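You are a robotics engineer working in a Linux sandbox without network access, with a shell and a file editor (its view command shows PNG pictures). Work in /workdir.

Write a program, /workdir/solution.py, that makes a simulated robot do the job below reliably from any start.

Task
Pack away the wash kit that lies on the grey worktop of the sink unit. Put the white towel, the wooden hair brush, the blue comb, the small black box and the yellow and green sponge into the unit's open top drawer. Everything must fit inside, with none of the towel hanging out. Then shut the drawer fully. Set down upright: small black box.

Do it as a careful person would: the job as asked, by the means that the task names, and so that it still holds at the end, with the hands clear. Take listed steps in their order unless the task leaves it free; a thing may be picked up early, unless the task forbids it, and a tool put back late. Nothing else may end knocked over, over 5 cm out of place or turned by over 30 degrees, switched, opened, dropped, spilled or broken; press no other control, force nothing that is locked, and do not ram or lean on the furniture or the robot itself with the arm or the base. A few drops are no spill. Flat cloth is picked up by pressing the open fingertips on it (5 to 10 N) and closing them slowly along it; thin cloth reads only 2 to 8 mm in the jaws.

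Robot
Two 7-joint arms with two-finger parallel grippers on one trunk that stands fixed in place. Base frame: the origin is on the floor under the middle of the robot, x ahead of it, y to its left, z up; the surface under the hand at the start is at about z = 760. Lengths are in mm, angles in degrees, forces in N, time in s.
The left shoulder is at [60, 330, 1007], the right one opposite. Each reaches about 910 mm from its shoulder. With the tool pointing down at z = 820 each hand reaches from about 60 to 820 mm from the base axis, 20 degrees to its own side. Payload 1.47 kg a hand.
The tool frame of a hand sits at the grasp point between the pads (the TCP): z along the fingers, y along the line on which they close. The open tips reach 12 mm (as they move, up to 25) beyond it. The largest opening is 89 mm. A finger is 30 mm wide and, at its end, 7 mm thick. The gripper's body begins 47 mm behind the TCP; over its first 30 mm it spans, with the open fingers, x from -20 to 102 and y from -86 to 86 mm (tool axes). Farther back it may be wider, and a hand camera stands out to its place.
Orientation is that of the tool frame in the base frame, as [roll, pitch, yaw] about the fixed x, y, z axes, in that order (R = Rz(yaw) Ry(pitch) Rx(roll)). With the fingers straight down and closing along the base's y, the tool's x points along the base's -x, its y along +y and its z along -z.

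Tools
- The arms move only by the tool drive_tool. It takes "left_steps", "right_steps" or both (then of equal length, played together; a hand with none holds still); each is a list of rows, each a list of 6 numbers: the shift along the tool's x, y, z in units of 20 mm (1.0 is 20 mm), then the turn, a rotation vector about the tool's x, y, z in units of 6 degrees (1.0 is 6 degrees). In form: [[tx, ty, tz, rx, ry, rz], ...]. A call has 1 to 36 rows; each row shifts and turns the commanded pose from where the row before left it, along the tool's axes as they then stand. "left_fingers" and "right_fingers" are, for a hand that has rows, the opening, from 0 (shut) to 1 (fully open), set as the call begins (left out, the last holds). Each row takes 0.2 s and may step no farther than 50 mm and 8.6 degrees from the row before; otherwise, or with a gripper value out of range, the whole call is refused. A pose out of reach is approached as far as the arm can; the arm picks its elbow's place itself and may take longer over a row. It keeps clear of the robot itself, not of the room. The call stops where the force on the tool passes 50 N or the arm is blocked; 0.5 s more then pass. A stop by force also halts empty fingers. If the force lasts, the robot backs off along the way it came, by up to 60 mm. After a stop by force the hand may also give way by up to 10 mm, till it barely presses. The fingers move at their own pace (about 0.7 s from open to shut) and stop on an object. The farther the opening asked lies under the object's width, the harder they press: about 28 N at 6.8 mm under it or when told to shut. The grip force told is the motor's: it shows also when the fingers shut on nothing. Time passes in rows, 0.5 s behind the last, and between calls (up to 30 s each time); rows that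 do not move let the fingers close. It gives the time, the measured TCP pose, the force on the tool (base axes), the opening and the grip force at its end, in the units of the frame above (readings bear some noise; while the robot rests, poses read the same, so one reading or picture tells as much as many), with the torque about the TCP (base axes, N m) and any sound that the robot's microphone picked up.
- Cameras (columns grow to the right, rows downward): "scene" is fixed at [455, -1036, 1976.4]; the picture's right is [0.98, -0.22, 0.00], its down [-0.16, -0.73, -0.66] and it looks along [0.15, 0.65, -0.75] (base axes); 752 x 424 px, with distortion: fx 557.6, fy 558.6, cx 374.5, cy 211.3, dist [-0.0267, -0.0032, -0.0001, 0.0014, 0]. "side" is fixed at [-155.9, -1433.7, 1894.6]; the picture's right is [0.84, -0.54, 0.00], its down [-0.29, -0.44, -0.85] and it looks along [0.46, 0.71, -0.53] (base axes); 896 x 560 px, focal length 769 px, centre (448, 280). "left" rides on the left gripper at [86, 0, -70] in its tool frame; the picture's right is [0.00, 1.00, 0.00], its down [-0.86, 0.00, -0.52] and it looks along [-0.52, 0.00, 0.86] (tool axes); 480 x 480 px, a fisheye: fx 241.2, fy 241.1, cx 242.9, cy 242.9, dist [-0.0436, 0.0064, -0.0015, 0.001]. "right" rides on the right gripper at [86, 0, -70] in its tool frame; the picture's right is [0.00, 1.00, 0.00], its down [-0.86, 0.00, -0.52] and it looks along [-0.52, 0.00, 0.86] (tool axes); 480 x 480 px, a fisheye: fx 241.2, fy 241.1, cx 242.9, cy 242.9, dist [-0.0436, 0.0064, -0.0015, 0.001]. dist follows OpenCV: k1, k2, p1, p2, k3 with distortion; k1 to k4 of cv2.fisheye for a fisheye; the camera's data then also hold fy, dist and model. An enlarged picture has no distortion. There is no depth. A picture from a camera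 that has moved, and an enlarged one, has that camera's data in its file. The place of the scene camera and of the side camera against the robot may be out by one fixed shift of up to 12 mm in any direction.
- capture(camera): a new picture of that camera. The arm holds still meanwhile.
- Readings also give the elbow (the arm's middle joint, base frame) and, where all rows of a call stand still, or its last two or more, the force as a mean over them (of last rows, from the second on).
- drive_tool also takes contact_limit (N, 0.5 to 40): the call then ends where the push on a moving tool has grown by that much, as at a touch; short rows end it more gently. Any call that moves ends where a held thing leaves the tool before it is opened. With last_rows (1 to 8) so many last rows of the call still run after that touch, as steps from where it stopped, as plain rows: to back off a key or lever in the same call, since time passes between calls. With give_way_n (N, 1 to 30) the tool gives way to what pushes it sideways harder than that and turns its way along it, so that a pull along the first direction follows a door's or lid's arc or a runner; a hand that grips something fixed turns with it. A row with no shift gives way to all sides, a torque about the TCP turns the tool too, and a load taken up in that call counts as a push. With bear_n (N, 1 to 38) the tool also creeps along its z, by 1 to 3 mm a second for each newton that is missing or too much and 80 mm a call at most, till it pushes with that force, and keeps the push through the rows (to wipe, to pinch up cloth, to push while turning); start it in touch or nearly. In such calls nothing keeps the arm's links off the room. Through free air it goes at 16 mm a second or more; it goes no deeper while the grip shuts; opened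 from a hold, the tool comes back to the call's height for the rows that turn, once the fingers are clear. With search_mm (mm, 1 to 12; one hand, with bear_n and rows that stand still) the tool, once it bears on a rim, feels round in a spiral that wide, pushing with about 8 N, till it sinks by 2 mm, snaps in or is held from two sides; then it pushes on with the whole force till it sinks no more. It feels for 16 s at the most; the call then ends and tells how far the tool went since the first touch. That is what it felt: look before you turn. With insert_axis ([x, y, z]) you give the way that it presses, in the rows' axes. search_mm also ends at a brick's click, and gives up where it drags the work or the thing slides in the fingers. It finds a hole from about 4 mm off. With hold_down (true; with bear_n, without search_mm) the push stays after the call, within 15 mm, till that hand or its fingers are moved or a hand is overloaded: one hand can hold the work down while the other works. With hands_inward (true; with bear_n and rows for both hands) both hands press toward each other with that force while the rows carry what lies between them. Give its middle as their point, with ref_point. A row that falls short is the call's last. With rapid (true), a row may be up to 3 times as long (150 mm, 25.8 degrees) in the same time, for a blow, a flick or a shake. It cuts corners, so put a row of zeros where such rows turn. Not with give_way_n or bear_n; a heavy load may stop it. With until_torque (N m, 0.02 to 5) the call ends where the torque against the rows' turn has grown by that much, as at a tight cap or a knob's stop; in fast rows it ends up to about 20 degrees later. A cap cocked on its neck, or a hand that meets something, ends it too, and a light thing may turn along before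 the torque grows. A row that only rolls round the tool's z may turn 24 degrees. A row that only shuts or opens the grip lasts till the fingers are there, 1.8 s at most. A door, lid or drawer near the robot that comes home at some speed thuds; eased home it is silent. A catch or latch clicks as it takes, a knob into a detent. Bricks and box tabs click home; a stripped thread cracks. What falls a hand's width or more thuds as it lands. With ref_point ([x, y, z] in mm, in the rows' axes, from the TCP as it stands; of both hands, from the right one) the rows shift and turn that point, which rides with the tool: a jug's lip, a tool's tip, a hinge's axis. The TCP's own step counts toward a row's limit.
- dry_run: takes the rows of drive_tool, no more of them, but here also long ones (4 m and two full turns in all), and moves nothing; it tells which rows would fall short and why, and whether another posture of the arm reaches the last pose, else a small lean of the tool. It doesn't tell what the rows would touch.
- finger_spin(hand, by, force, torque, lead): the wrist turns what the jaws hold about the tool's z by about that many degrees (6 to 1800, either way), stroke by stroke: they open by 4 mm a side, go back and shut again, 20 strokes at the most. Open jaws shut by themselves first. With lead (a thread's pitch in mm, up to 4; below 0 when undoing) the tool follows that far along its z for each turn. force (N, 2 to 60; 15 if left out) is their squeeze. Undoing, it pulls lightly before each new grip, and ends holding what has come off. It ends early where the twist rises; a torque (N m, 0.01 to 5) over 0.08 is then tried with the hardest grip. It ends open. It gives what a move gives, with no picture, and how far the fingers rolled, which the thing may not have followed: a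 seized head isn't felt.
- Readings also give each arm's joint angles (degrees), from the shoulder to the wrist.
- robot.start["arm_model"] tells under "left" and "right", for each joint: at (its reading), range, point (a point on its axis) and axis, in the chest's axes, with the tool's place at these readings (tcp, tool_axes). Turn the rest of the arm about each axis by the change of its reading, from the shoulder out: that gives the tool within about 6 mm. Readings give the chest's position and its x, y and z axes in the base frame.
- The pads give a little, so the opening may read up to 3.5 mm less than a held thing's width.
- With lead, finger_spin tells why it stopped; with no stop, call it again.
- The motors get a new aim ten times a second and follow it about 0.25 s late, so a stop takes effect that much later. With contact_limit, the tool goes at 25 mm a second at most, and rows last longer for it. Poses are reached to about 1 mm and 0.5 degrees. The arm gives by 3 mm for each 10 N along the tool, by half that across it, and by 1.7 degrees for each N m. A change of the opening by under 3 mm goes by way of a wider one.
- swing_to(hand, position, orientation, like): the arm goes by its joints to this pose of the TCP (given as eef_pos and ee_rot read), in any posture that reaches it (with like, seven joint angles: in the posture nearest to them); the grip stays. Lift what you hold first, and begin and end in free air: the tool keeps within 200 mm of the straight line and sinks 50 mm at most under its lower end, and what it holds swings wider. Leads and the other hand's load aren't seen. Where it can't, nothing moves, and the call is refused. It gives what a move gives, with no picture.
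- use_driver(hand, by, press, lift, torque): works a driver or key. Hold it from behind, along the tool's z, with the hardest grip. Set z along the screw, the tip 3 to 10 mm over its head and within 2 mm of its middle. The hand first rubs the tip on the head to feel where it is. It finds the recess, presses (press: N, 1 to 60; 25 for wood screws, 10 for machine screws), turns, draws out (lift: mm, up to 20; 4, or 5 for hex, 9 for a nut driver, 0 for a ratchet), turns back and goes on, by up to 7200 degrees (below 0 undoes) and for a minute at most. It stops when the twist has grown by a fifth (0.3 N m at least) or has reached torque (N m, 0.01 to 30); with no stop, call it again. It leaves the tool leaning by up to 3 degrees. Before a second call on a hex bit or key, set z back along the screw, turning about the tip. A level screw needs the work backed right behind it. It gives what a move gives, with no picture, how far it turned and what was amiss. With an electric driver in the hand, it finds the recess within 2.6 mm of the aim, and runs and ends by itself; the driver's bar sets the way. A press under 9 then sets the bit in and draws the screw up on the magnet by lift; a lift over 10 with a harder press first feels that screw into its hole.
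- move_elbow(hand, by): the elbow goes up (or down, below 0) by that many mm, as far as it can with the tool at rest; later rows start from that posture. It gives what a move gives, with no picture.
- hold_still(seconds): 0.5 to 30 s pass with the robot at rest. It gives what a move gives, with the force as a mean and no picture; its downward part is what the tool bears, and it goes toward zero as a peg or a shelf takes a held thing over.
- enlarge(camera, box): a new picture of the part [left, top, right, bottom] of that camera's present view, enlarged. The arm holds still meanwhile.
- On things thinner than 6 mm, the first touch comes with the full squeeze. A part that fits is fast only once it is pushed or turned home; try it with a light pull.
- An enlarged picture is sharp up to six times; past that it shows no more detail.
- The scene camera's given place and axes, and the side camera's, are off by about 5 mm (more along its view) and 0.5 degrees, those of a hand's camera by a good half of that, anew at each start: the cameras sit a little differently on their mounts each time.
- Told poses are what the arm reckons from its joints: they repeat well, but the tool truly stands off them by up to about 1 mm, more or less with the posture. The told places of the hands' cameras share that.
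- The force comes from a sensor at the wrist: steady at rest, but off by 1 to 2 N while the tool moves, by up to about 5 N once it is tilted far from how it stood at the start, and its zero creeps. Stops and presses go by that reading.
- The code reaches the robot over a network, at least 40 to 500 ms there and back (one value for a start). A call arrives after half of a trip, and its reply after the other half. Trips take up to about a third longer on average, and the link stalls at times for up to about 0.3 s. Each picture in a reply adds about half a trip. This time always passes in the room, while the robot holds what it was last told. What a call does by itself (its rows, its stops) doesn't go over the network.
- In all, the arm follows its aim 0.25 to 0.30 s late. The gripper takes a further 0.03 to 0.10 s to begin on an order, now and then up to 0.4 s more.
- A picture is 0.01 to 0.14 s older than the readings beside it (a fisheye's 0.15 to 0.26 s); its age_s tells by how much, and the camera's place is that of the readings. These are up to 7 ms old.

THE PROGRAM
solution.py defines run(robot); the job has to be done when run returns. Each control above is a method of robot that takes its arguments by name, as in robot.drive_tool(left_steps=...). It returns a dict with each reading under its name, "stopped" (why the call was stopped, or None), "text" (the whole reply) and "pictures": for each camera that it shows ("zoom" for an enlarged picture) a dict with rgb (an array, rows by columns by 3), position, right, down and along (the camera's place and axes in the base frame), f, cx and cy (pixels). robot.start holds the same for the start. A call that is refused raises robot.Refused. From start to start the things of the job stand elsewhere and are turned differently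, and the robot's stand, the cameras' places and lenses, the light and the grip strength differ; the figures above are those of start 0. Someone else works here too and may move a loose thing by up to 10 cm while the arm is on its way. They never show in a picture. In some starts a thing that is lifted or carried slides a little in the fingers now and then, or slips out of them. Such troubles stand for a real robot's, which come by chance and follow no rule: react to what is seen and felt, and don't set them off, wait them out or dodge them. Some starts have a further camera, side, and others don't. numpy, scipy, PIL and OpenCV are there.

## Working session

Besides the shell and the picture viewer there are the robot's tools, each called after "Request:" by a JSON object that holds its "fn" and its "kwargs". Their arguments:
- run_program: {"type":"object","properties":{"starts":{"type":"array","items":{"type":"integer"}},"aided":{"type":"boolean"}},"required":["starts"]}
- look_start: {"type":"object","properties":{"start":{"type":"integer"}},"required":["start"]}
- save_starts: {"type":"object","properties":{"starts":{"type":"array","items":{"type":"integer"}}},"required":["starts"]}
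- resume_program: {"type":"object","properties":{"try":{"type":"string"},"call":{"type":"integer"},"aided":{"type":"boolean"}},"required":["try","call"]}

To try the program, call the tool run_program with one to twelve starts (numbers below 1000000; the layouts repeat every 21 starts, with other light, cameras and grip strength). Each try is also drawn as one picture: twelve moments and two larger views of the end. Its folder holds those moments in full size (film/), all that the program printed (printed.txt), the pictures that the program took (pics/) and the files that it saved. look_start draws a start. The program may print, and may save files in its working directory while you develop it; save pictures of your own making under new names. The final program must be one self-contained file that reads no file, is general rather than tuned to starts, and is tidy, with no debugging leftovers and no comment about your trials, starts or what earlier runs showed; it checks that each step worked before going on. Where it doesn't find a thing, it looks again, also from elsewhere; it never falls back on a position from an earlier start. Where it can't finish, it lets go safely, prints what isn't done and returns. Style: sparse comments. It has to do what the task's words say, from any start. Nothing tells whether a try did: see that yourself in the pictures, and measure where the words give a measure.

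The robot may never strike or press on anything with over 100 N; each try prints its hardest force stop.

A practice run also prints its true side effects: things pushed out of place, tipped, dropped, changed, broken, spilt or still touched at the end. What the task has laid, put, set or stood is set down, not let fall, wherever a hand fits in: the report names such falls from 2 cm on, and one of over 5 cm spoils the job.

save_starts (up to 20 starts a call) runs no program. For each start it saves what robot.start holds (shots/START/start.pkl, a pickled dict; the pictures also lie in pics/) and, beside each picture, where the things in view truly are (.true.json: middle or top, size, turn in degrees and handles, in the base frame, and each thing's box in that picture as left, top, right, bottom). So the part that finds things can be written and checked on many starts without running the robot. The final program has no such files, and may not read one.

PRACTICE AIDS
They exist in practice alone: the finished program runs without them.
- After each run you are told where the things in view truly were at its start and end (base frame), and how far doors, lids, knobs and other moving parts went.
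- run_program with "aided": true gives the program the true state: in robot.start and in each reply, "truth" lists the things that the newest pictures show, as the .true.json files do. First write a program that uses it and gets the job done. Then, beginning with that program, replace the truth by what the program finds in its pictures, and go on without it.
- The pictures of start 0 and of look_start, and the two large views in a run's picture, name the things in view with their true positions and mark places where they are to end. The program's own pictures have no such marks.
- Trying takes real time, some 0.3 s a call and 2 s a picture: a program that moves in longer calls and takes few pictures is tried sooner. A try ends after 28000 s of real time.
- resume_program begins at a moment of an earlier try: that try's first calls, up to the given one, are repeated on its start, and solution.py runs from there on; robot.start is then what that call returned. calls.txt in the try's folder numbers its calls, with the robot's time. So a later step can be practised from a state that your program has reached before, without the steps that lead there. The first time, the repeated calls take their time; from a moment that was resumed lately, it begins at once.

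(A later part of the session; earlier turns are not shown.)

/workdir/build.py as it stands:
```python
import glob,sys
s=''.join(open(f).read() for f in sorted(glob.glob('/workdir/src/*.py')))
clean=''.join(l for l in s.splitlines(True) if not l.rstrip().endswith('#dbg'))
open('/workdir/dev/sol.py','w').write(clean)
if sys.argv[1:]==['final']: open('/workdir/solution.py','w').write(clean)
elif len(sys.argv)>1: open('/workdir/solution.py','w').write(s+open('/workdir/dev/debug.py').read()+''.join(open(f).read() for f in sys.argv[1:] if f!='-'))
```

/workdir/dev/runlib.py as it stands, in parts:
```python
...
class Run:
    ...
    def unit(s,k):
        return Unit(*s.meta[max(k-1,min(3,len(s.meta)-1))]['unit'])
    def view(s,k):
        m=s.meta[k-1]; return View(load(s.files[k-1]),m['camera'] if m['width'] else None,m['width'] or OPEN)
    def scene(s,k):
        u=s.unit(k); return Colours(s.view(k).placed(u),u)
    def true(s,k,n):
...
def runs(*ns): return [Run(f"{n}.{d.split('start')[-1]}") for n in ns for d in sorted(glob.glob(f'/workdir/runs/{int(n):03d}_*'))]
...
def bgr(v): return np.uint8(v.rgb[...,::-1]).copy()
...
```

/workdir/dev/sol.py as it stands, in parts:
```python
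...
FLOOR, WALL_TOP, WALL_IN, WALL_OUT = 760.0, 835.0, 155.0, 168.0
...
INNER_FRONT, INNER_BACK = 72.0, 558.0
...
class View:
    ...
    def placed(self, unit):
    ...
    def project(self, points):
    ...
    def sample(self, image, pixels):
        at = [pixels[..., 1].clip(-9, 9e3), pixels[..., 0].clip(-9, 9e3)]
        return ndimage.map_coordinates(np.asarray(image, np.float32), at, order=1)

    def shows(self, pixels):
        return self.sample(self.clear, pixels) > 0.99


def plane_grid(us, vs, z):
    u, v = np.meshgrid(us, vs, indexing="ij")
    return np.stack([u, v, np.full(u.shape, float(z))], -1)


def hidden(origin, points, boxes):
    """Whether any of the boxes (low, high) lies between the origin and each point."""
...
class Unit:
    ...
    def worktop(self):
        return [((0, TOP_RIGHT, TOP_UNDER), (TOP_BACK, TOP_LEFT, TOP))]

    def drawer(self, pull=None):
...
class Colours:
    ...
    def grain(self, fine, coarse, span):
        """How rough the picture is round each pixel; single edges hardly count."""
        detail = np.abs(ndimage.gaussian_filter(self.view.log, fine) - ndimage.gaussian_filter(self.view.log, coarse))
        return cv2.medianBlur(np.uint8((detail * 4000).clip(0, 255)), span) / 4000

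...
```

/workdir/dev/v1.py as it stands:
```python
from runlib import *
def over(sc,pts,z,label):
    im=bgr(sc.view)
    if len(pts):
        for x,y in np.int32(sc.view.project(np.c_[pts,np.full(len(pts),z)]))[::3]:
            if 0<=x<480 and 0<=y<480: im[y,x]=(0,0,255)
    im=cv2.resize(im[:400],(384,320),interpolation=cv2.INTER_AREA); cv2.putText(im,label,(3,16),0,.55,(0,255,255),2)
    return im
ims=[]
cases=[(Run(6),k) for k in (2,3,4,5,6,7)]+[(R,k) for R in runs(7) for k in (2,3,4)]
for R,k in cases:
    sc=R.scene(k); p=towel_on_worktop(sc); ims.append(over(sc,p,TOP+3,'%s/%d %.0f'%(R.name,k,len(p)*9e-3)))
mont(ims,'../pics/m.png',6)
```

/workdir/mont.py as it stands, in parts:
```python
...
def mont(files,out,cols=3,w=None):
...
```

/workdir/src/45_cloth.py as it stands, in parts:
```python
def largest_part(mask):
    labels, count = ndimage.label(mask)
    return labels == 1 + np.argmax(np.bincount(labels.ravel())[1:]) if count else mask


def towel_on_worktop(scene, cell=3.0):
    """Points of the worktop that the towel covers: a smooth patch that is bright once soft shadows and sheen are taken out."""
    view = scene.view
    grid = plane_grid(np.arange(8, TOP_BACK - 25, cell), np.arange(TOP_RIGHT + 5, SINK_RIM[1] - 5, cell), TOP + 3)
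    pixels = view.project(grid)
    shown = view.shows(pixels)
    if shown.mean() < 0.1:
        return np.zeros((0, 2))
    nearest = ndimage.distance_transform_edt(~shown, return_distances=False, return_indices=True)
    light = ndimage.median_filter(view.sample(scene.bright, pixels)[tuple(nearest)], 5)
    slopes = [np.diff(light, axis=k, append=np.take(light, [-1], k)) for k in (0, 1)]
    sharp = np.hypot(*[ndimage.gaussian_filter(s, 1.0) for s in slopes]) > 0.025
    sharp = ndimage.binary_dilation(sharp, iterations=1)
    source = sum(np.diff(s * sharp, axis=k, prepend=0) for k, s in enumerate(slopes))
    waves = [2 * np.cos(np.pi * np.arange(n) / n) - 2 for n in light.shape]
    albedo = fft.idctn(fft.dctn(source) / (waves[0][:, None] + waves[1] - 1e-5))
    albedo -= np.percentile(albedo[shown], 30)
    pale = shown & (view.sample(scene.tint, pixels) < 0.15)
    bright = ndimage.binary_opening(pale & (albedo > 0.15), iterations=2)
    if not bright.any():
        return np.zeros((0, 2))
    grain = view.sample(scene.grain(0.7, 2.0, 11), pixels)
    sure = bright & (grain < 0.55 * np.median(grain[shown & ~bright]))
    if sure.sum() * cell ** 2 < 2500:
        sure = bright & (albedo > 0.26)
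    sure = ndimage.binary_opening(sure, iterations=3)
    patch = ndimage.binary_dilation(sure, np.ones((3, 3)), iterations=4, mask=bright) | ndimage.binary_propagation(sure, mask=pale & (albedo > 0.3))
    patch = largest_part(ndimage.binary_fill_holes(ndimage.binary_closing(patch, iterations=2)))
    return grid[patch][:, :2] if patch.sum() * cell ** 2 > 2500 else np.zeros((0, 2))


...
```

View /workdir/pics/m.png

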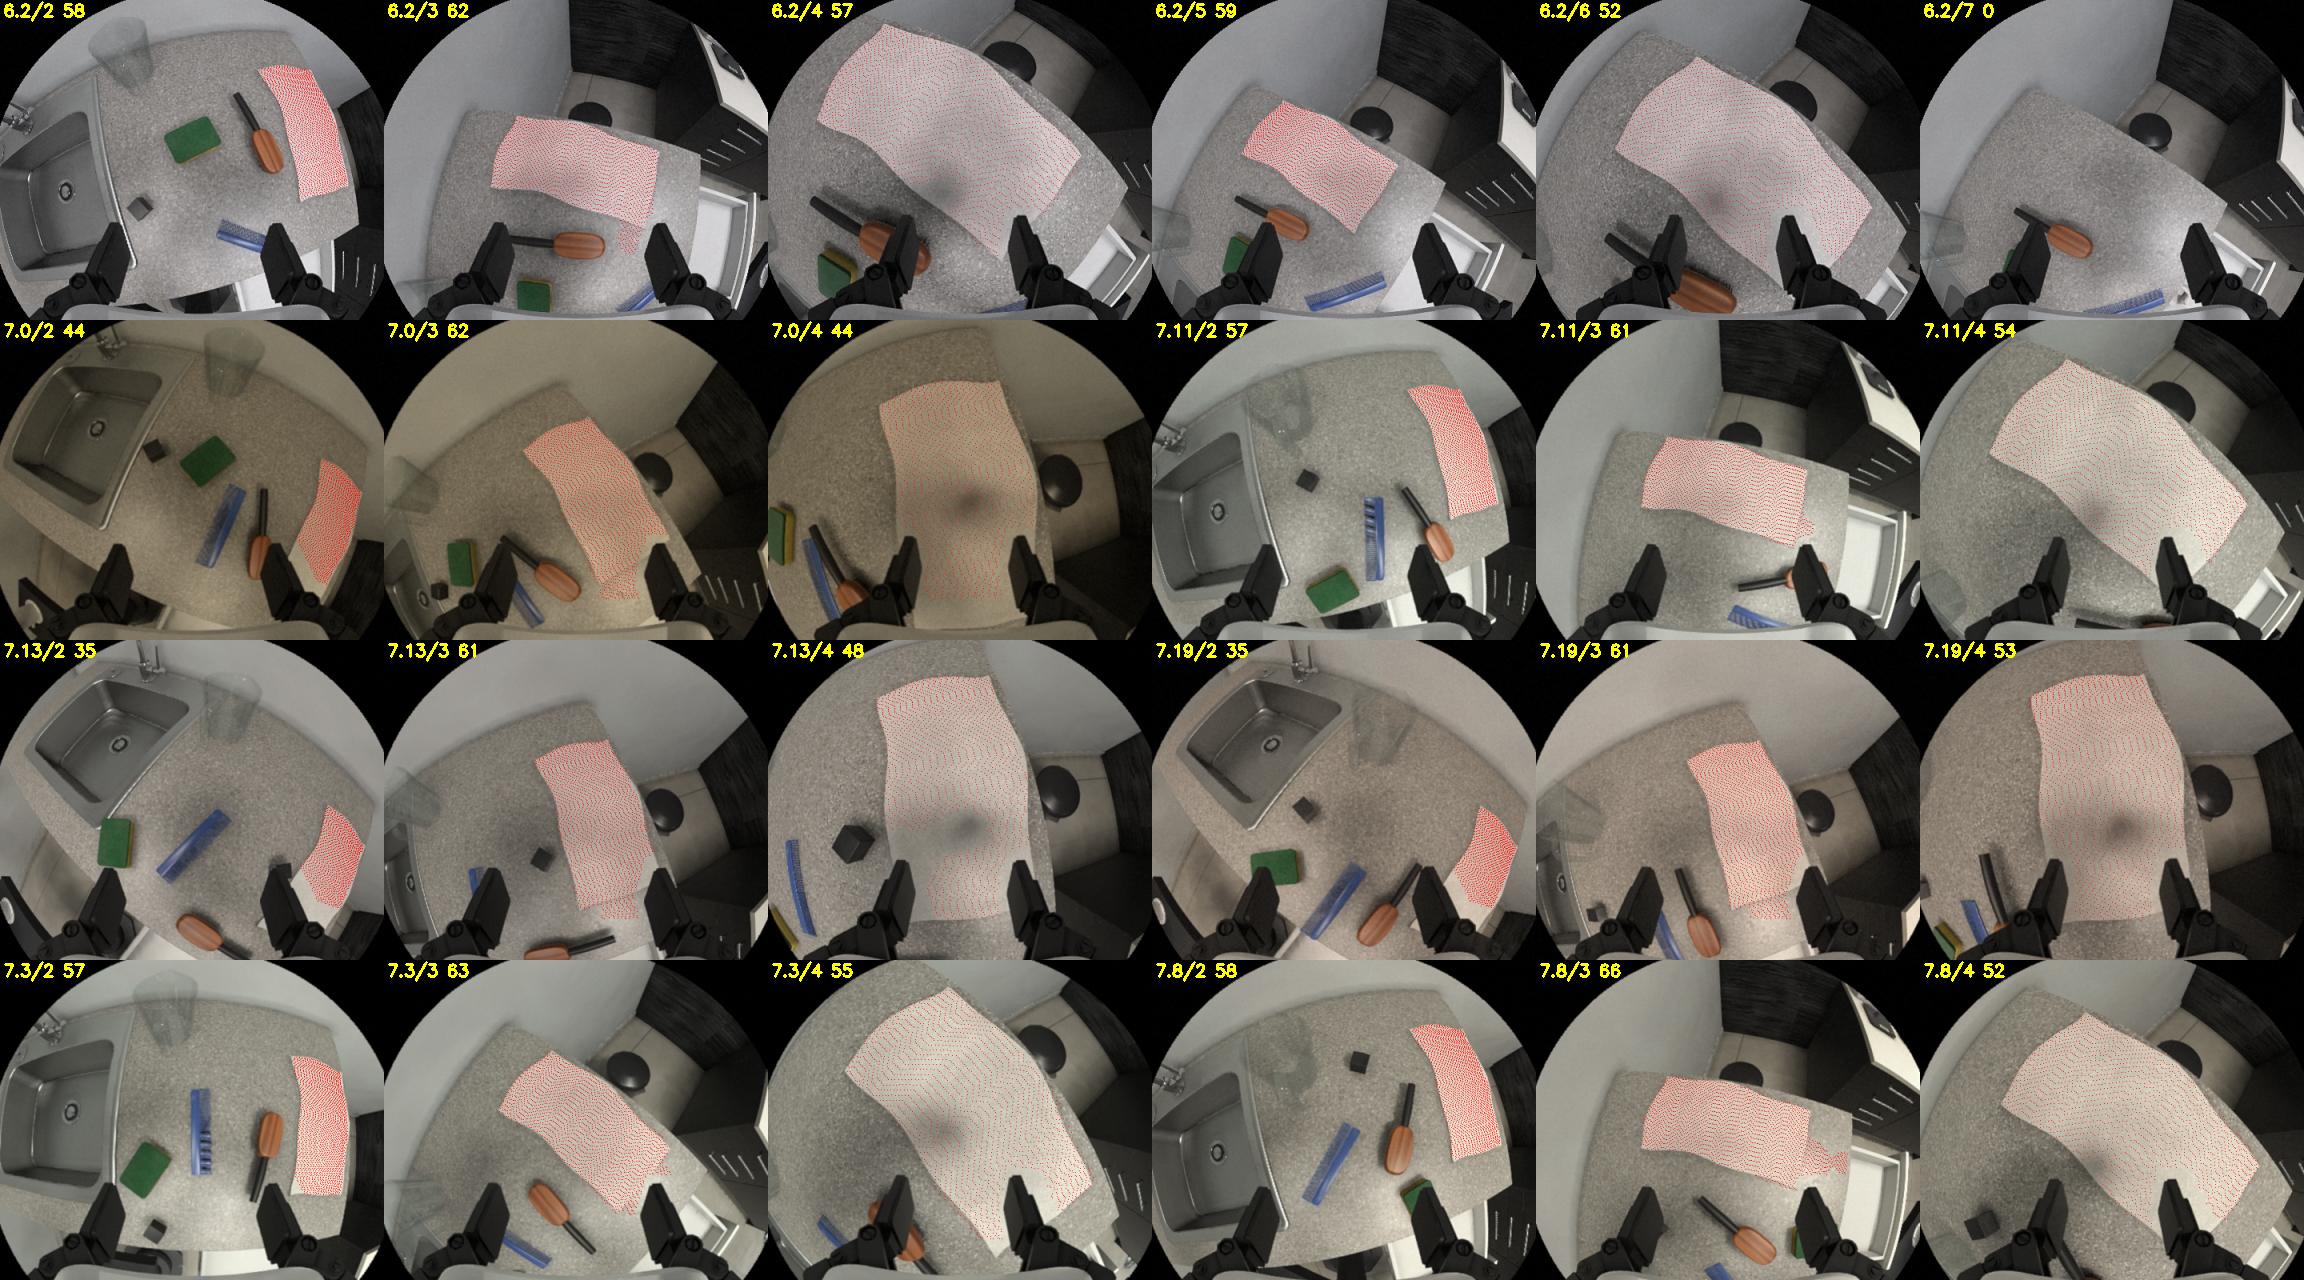

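```bash
cd /workdir/dev && python3 - <<'EOF'
p='/workdir/src/45_cloth.py'
s=open(p).read()
a=s.index("    pale = shown &"); b=s.index("    return grid[patch][:, :2] if")
s=s[:a]+'''    bright = ndimage.binary_opening(shown & (albedo > 0.15) & (view.sample(scene.tint, pixels) < 0.15), iterations=2)
    if not bright.any():
        return np.zeros((0, 2))
    bright = ndimage.binary_closing(bright & (albedo > 0.72 * np.percentile(albedo[bright], 60)), iterations=2)
    patch = largest_part(ndimage.binary_opening(ndimage.binary_fill_holes(bright), iterations=3))
'''+s[b:]
s=s.replace("a smooth patch that is bright once","a patch that is bright once")
open(p,'w').write(s)
EOF
python3 ../build.py; python3 v1.py; cp ../pics/m.png ../pics/m1.png; cat > v2.py <<'EOF'
from runlib import *
def show(a,lo,hi,size=(300,330)): return cv2.cvtColor(cv2.resize(np.uint8(np.clip((a[::-1,::-1]-lo)/(hi-lo),0,1)*255),size),cv2.COLOR_GRAY2BGR)
ims=[]
cases=[(Run(6),9)]+[(R,max(k for k in range(1,len(R)+1) if not R.view(k).model)) for R in runs(7)][:4]
for R,k in cases:
    sc=R.scene(k); view=sc.view; unit=sc.unit; cell=1.5
    grid = plane_grid(np.arange(INNER_FRONT - unit.pull -5, 60, cell), np.arange(-WALL_IN -5, WALL_IN +5, cell), FLOOR + 2)
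    px=view.project(grid); shown = view.shows(px) & ~hidden(view.origin, grid, unit.worktop() + unit.drawer())
    L=view.log
    g=view.sample(sc.grain(0.7,1.6,11),px); w=view.sample(ndimage.gaussian_filter(sc.red-sc.blue,2.5),px)
    w-=np.median(w[shown])
    print(R.name,k,np.percentile(g[shown],[10,50,70,90,99]).round(4),np.percentile(w[shown],[1,10,50,90,99]).round(3))
    ims+=[cv2.resize(bgr(view),(300,330)),show(view.sample(L,px)*shown,4.3,5.5),show(g*shown,0,0.008),show(w*shown,-0.06,0.06),show(view.sample(ndimage.gaussian_laplace(L,1.5),px)*shown,-0.01,0.01)]
mont(ims,'../pics/m.png',5)
EOF
python3 v2.py
```

```text
6.2 9 [0.0021 0.0038 0.0075 0.013  0.0302] [-0.01  -0.007  0.     0.031  0.037]
7.0 9 [0.0025 0.0033 0.0038 0.0093 0.0275] [-0.039 -0.011  0.     0.021  0.045]
7.11 7 [0.0017 0.0022 0.0028 0.0079 0.0347] [-0.012 -0.007  0.     0.01   0.025]
7.13 9 [0.001  0.0015 0.002  0.0073 0.0348] [-0.007 -0.003  0.     0.01   0.025]
7.19 9 [0.0027 0.0036 0.0042 0.0092 0.0323] [-0.009 -0.005 -0.     0.012  0.027]
```

View /workdir/pics/m1.png

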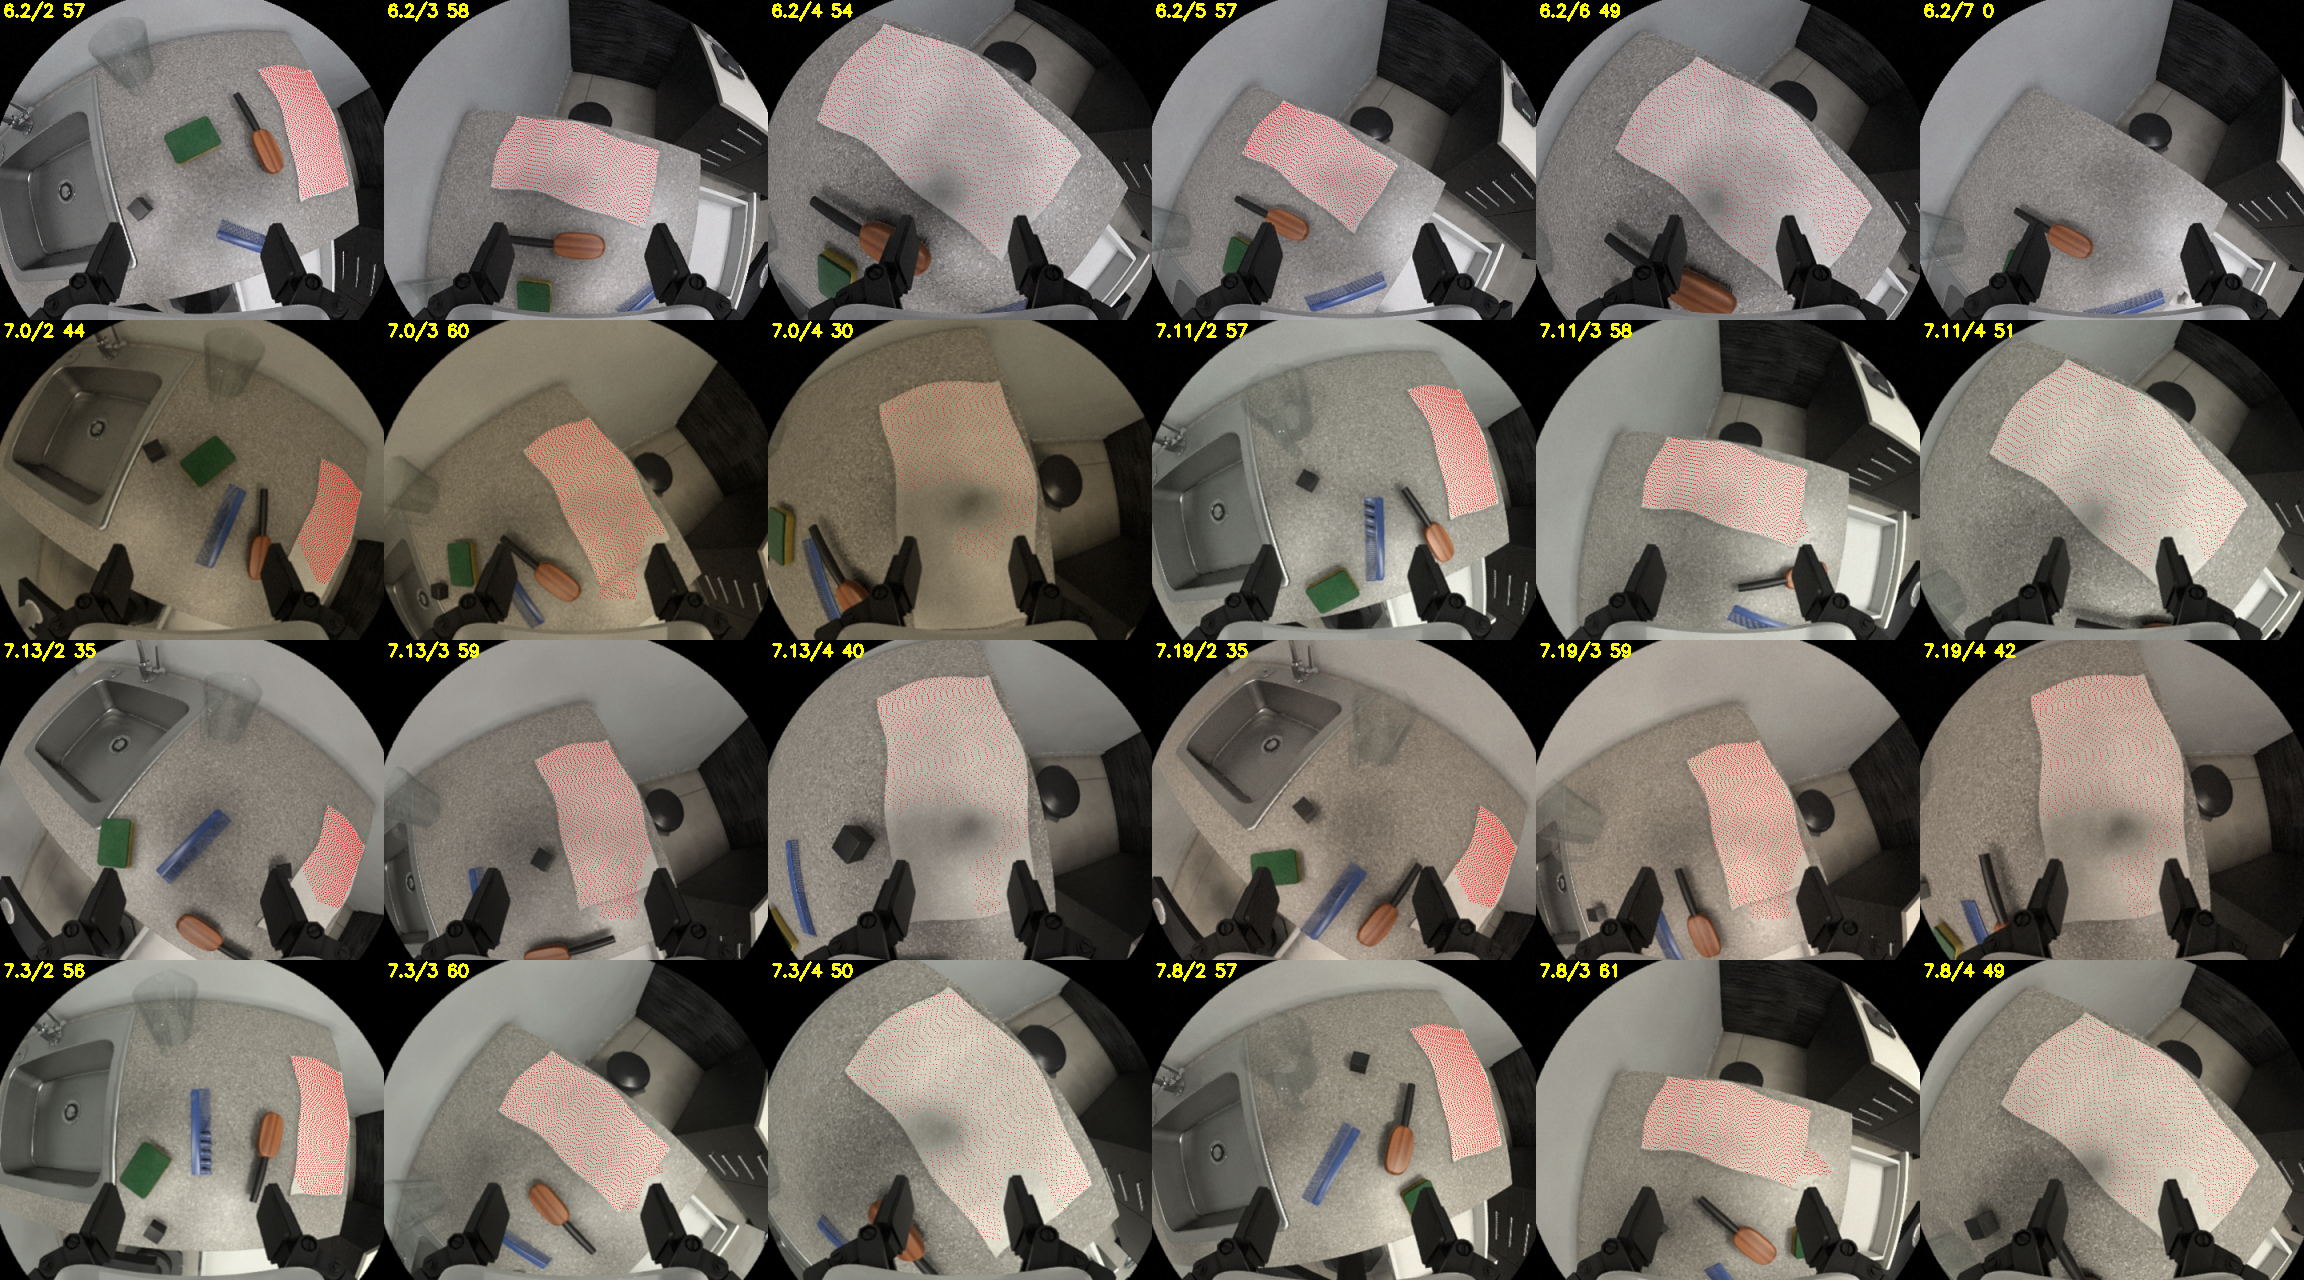

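View /workdir/pics/m.png

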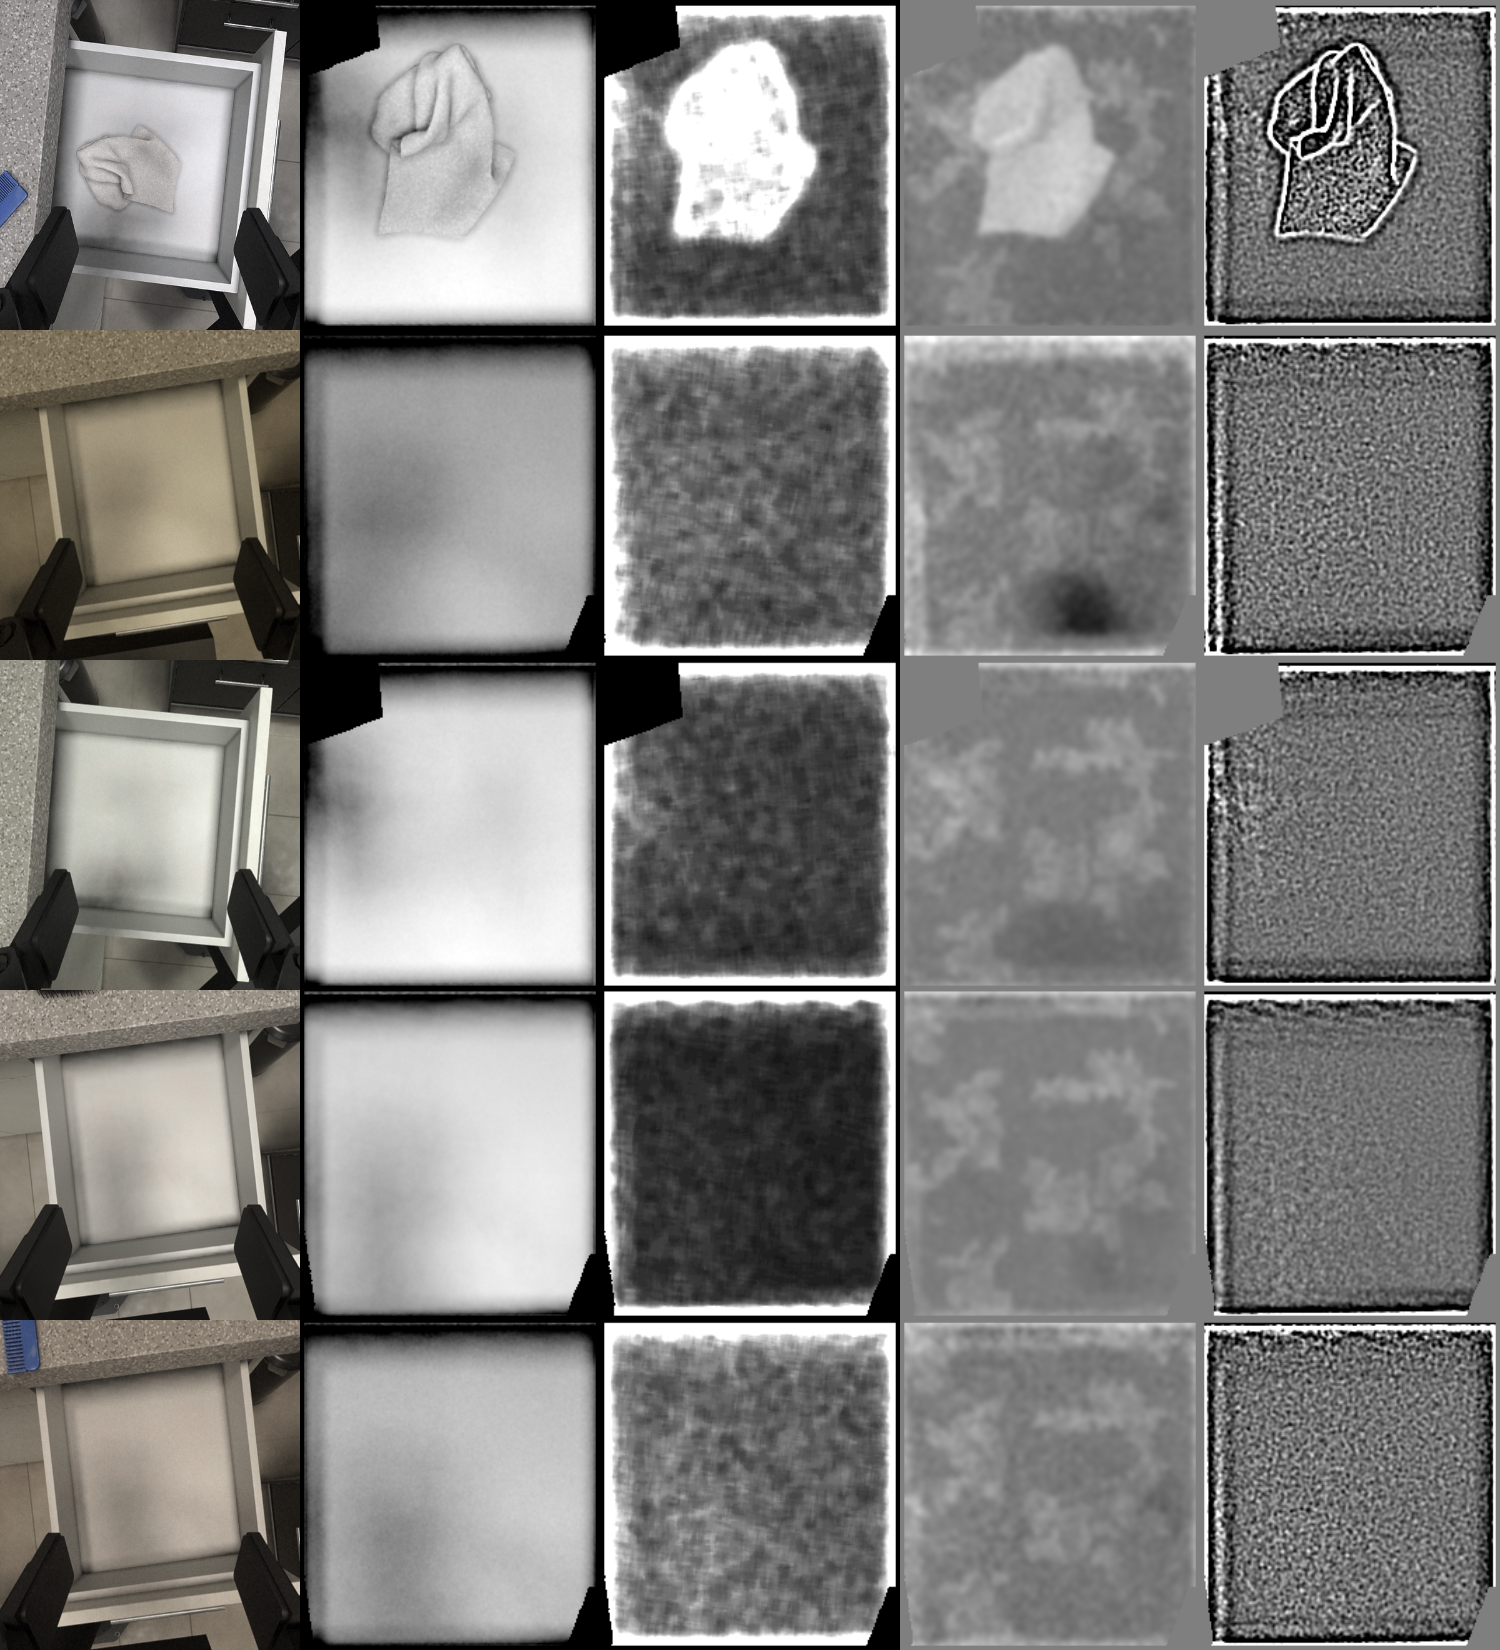

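```bash
cd /workdir/dev && cat > v5.py <<'EOF'
from runlib import *
ims=[]
cases=[(Run(6),k) for k in (2,24,25,26)]+[(R,k) for R in runs(7) for k in range(1,len(R)+1)]
for R,k in cases:
    t=R.true(k,'box')
    if not t: continue
    v=R.view(k).placed(R.unit(k)); c=np.r_[t[0],t[2]]; p=v.project(c)
    if not v.shows(p[None])[0]: continue
    d=np.linalg.norm(c-v.origin); r=max(48*v.focal[0]/d,12)
    if not v.model and r<60: continue
    M=np.array([[90/r,0,90-p[0]*90/r],[0,90/r,90-p[1]*90/r]])
    im=cv2.warpAffine(bgr(v),M,(180,180),flags=cv2.INTER_CUBIC)
    im=np.uint8(np.clip(im*(150/np.percentile(im,70)),0,255))
    cv2.putText(im,'%s/%d d%.0f'%(R.name,k,d),(3,12),0,.42,(0,255,255),1); ims.append(im)
mont(ims,'../pics/m.png',9)
EOF
python3 v5.py
```

```text
(no output)
```

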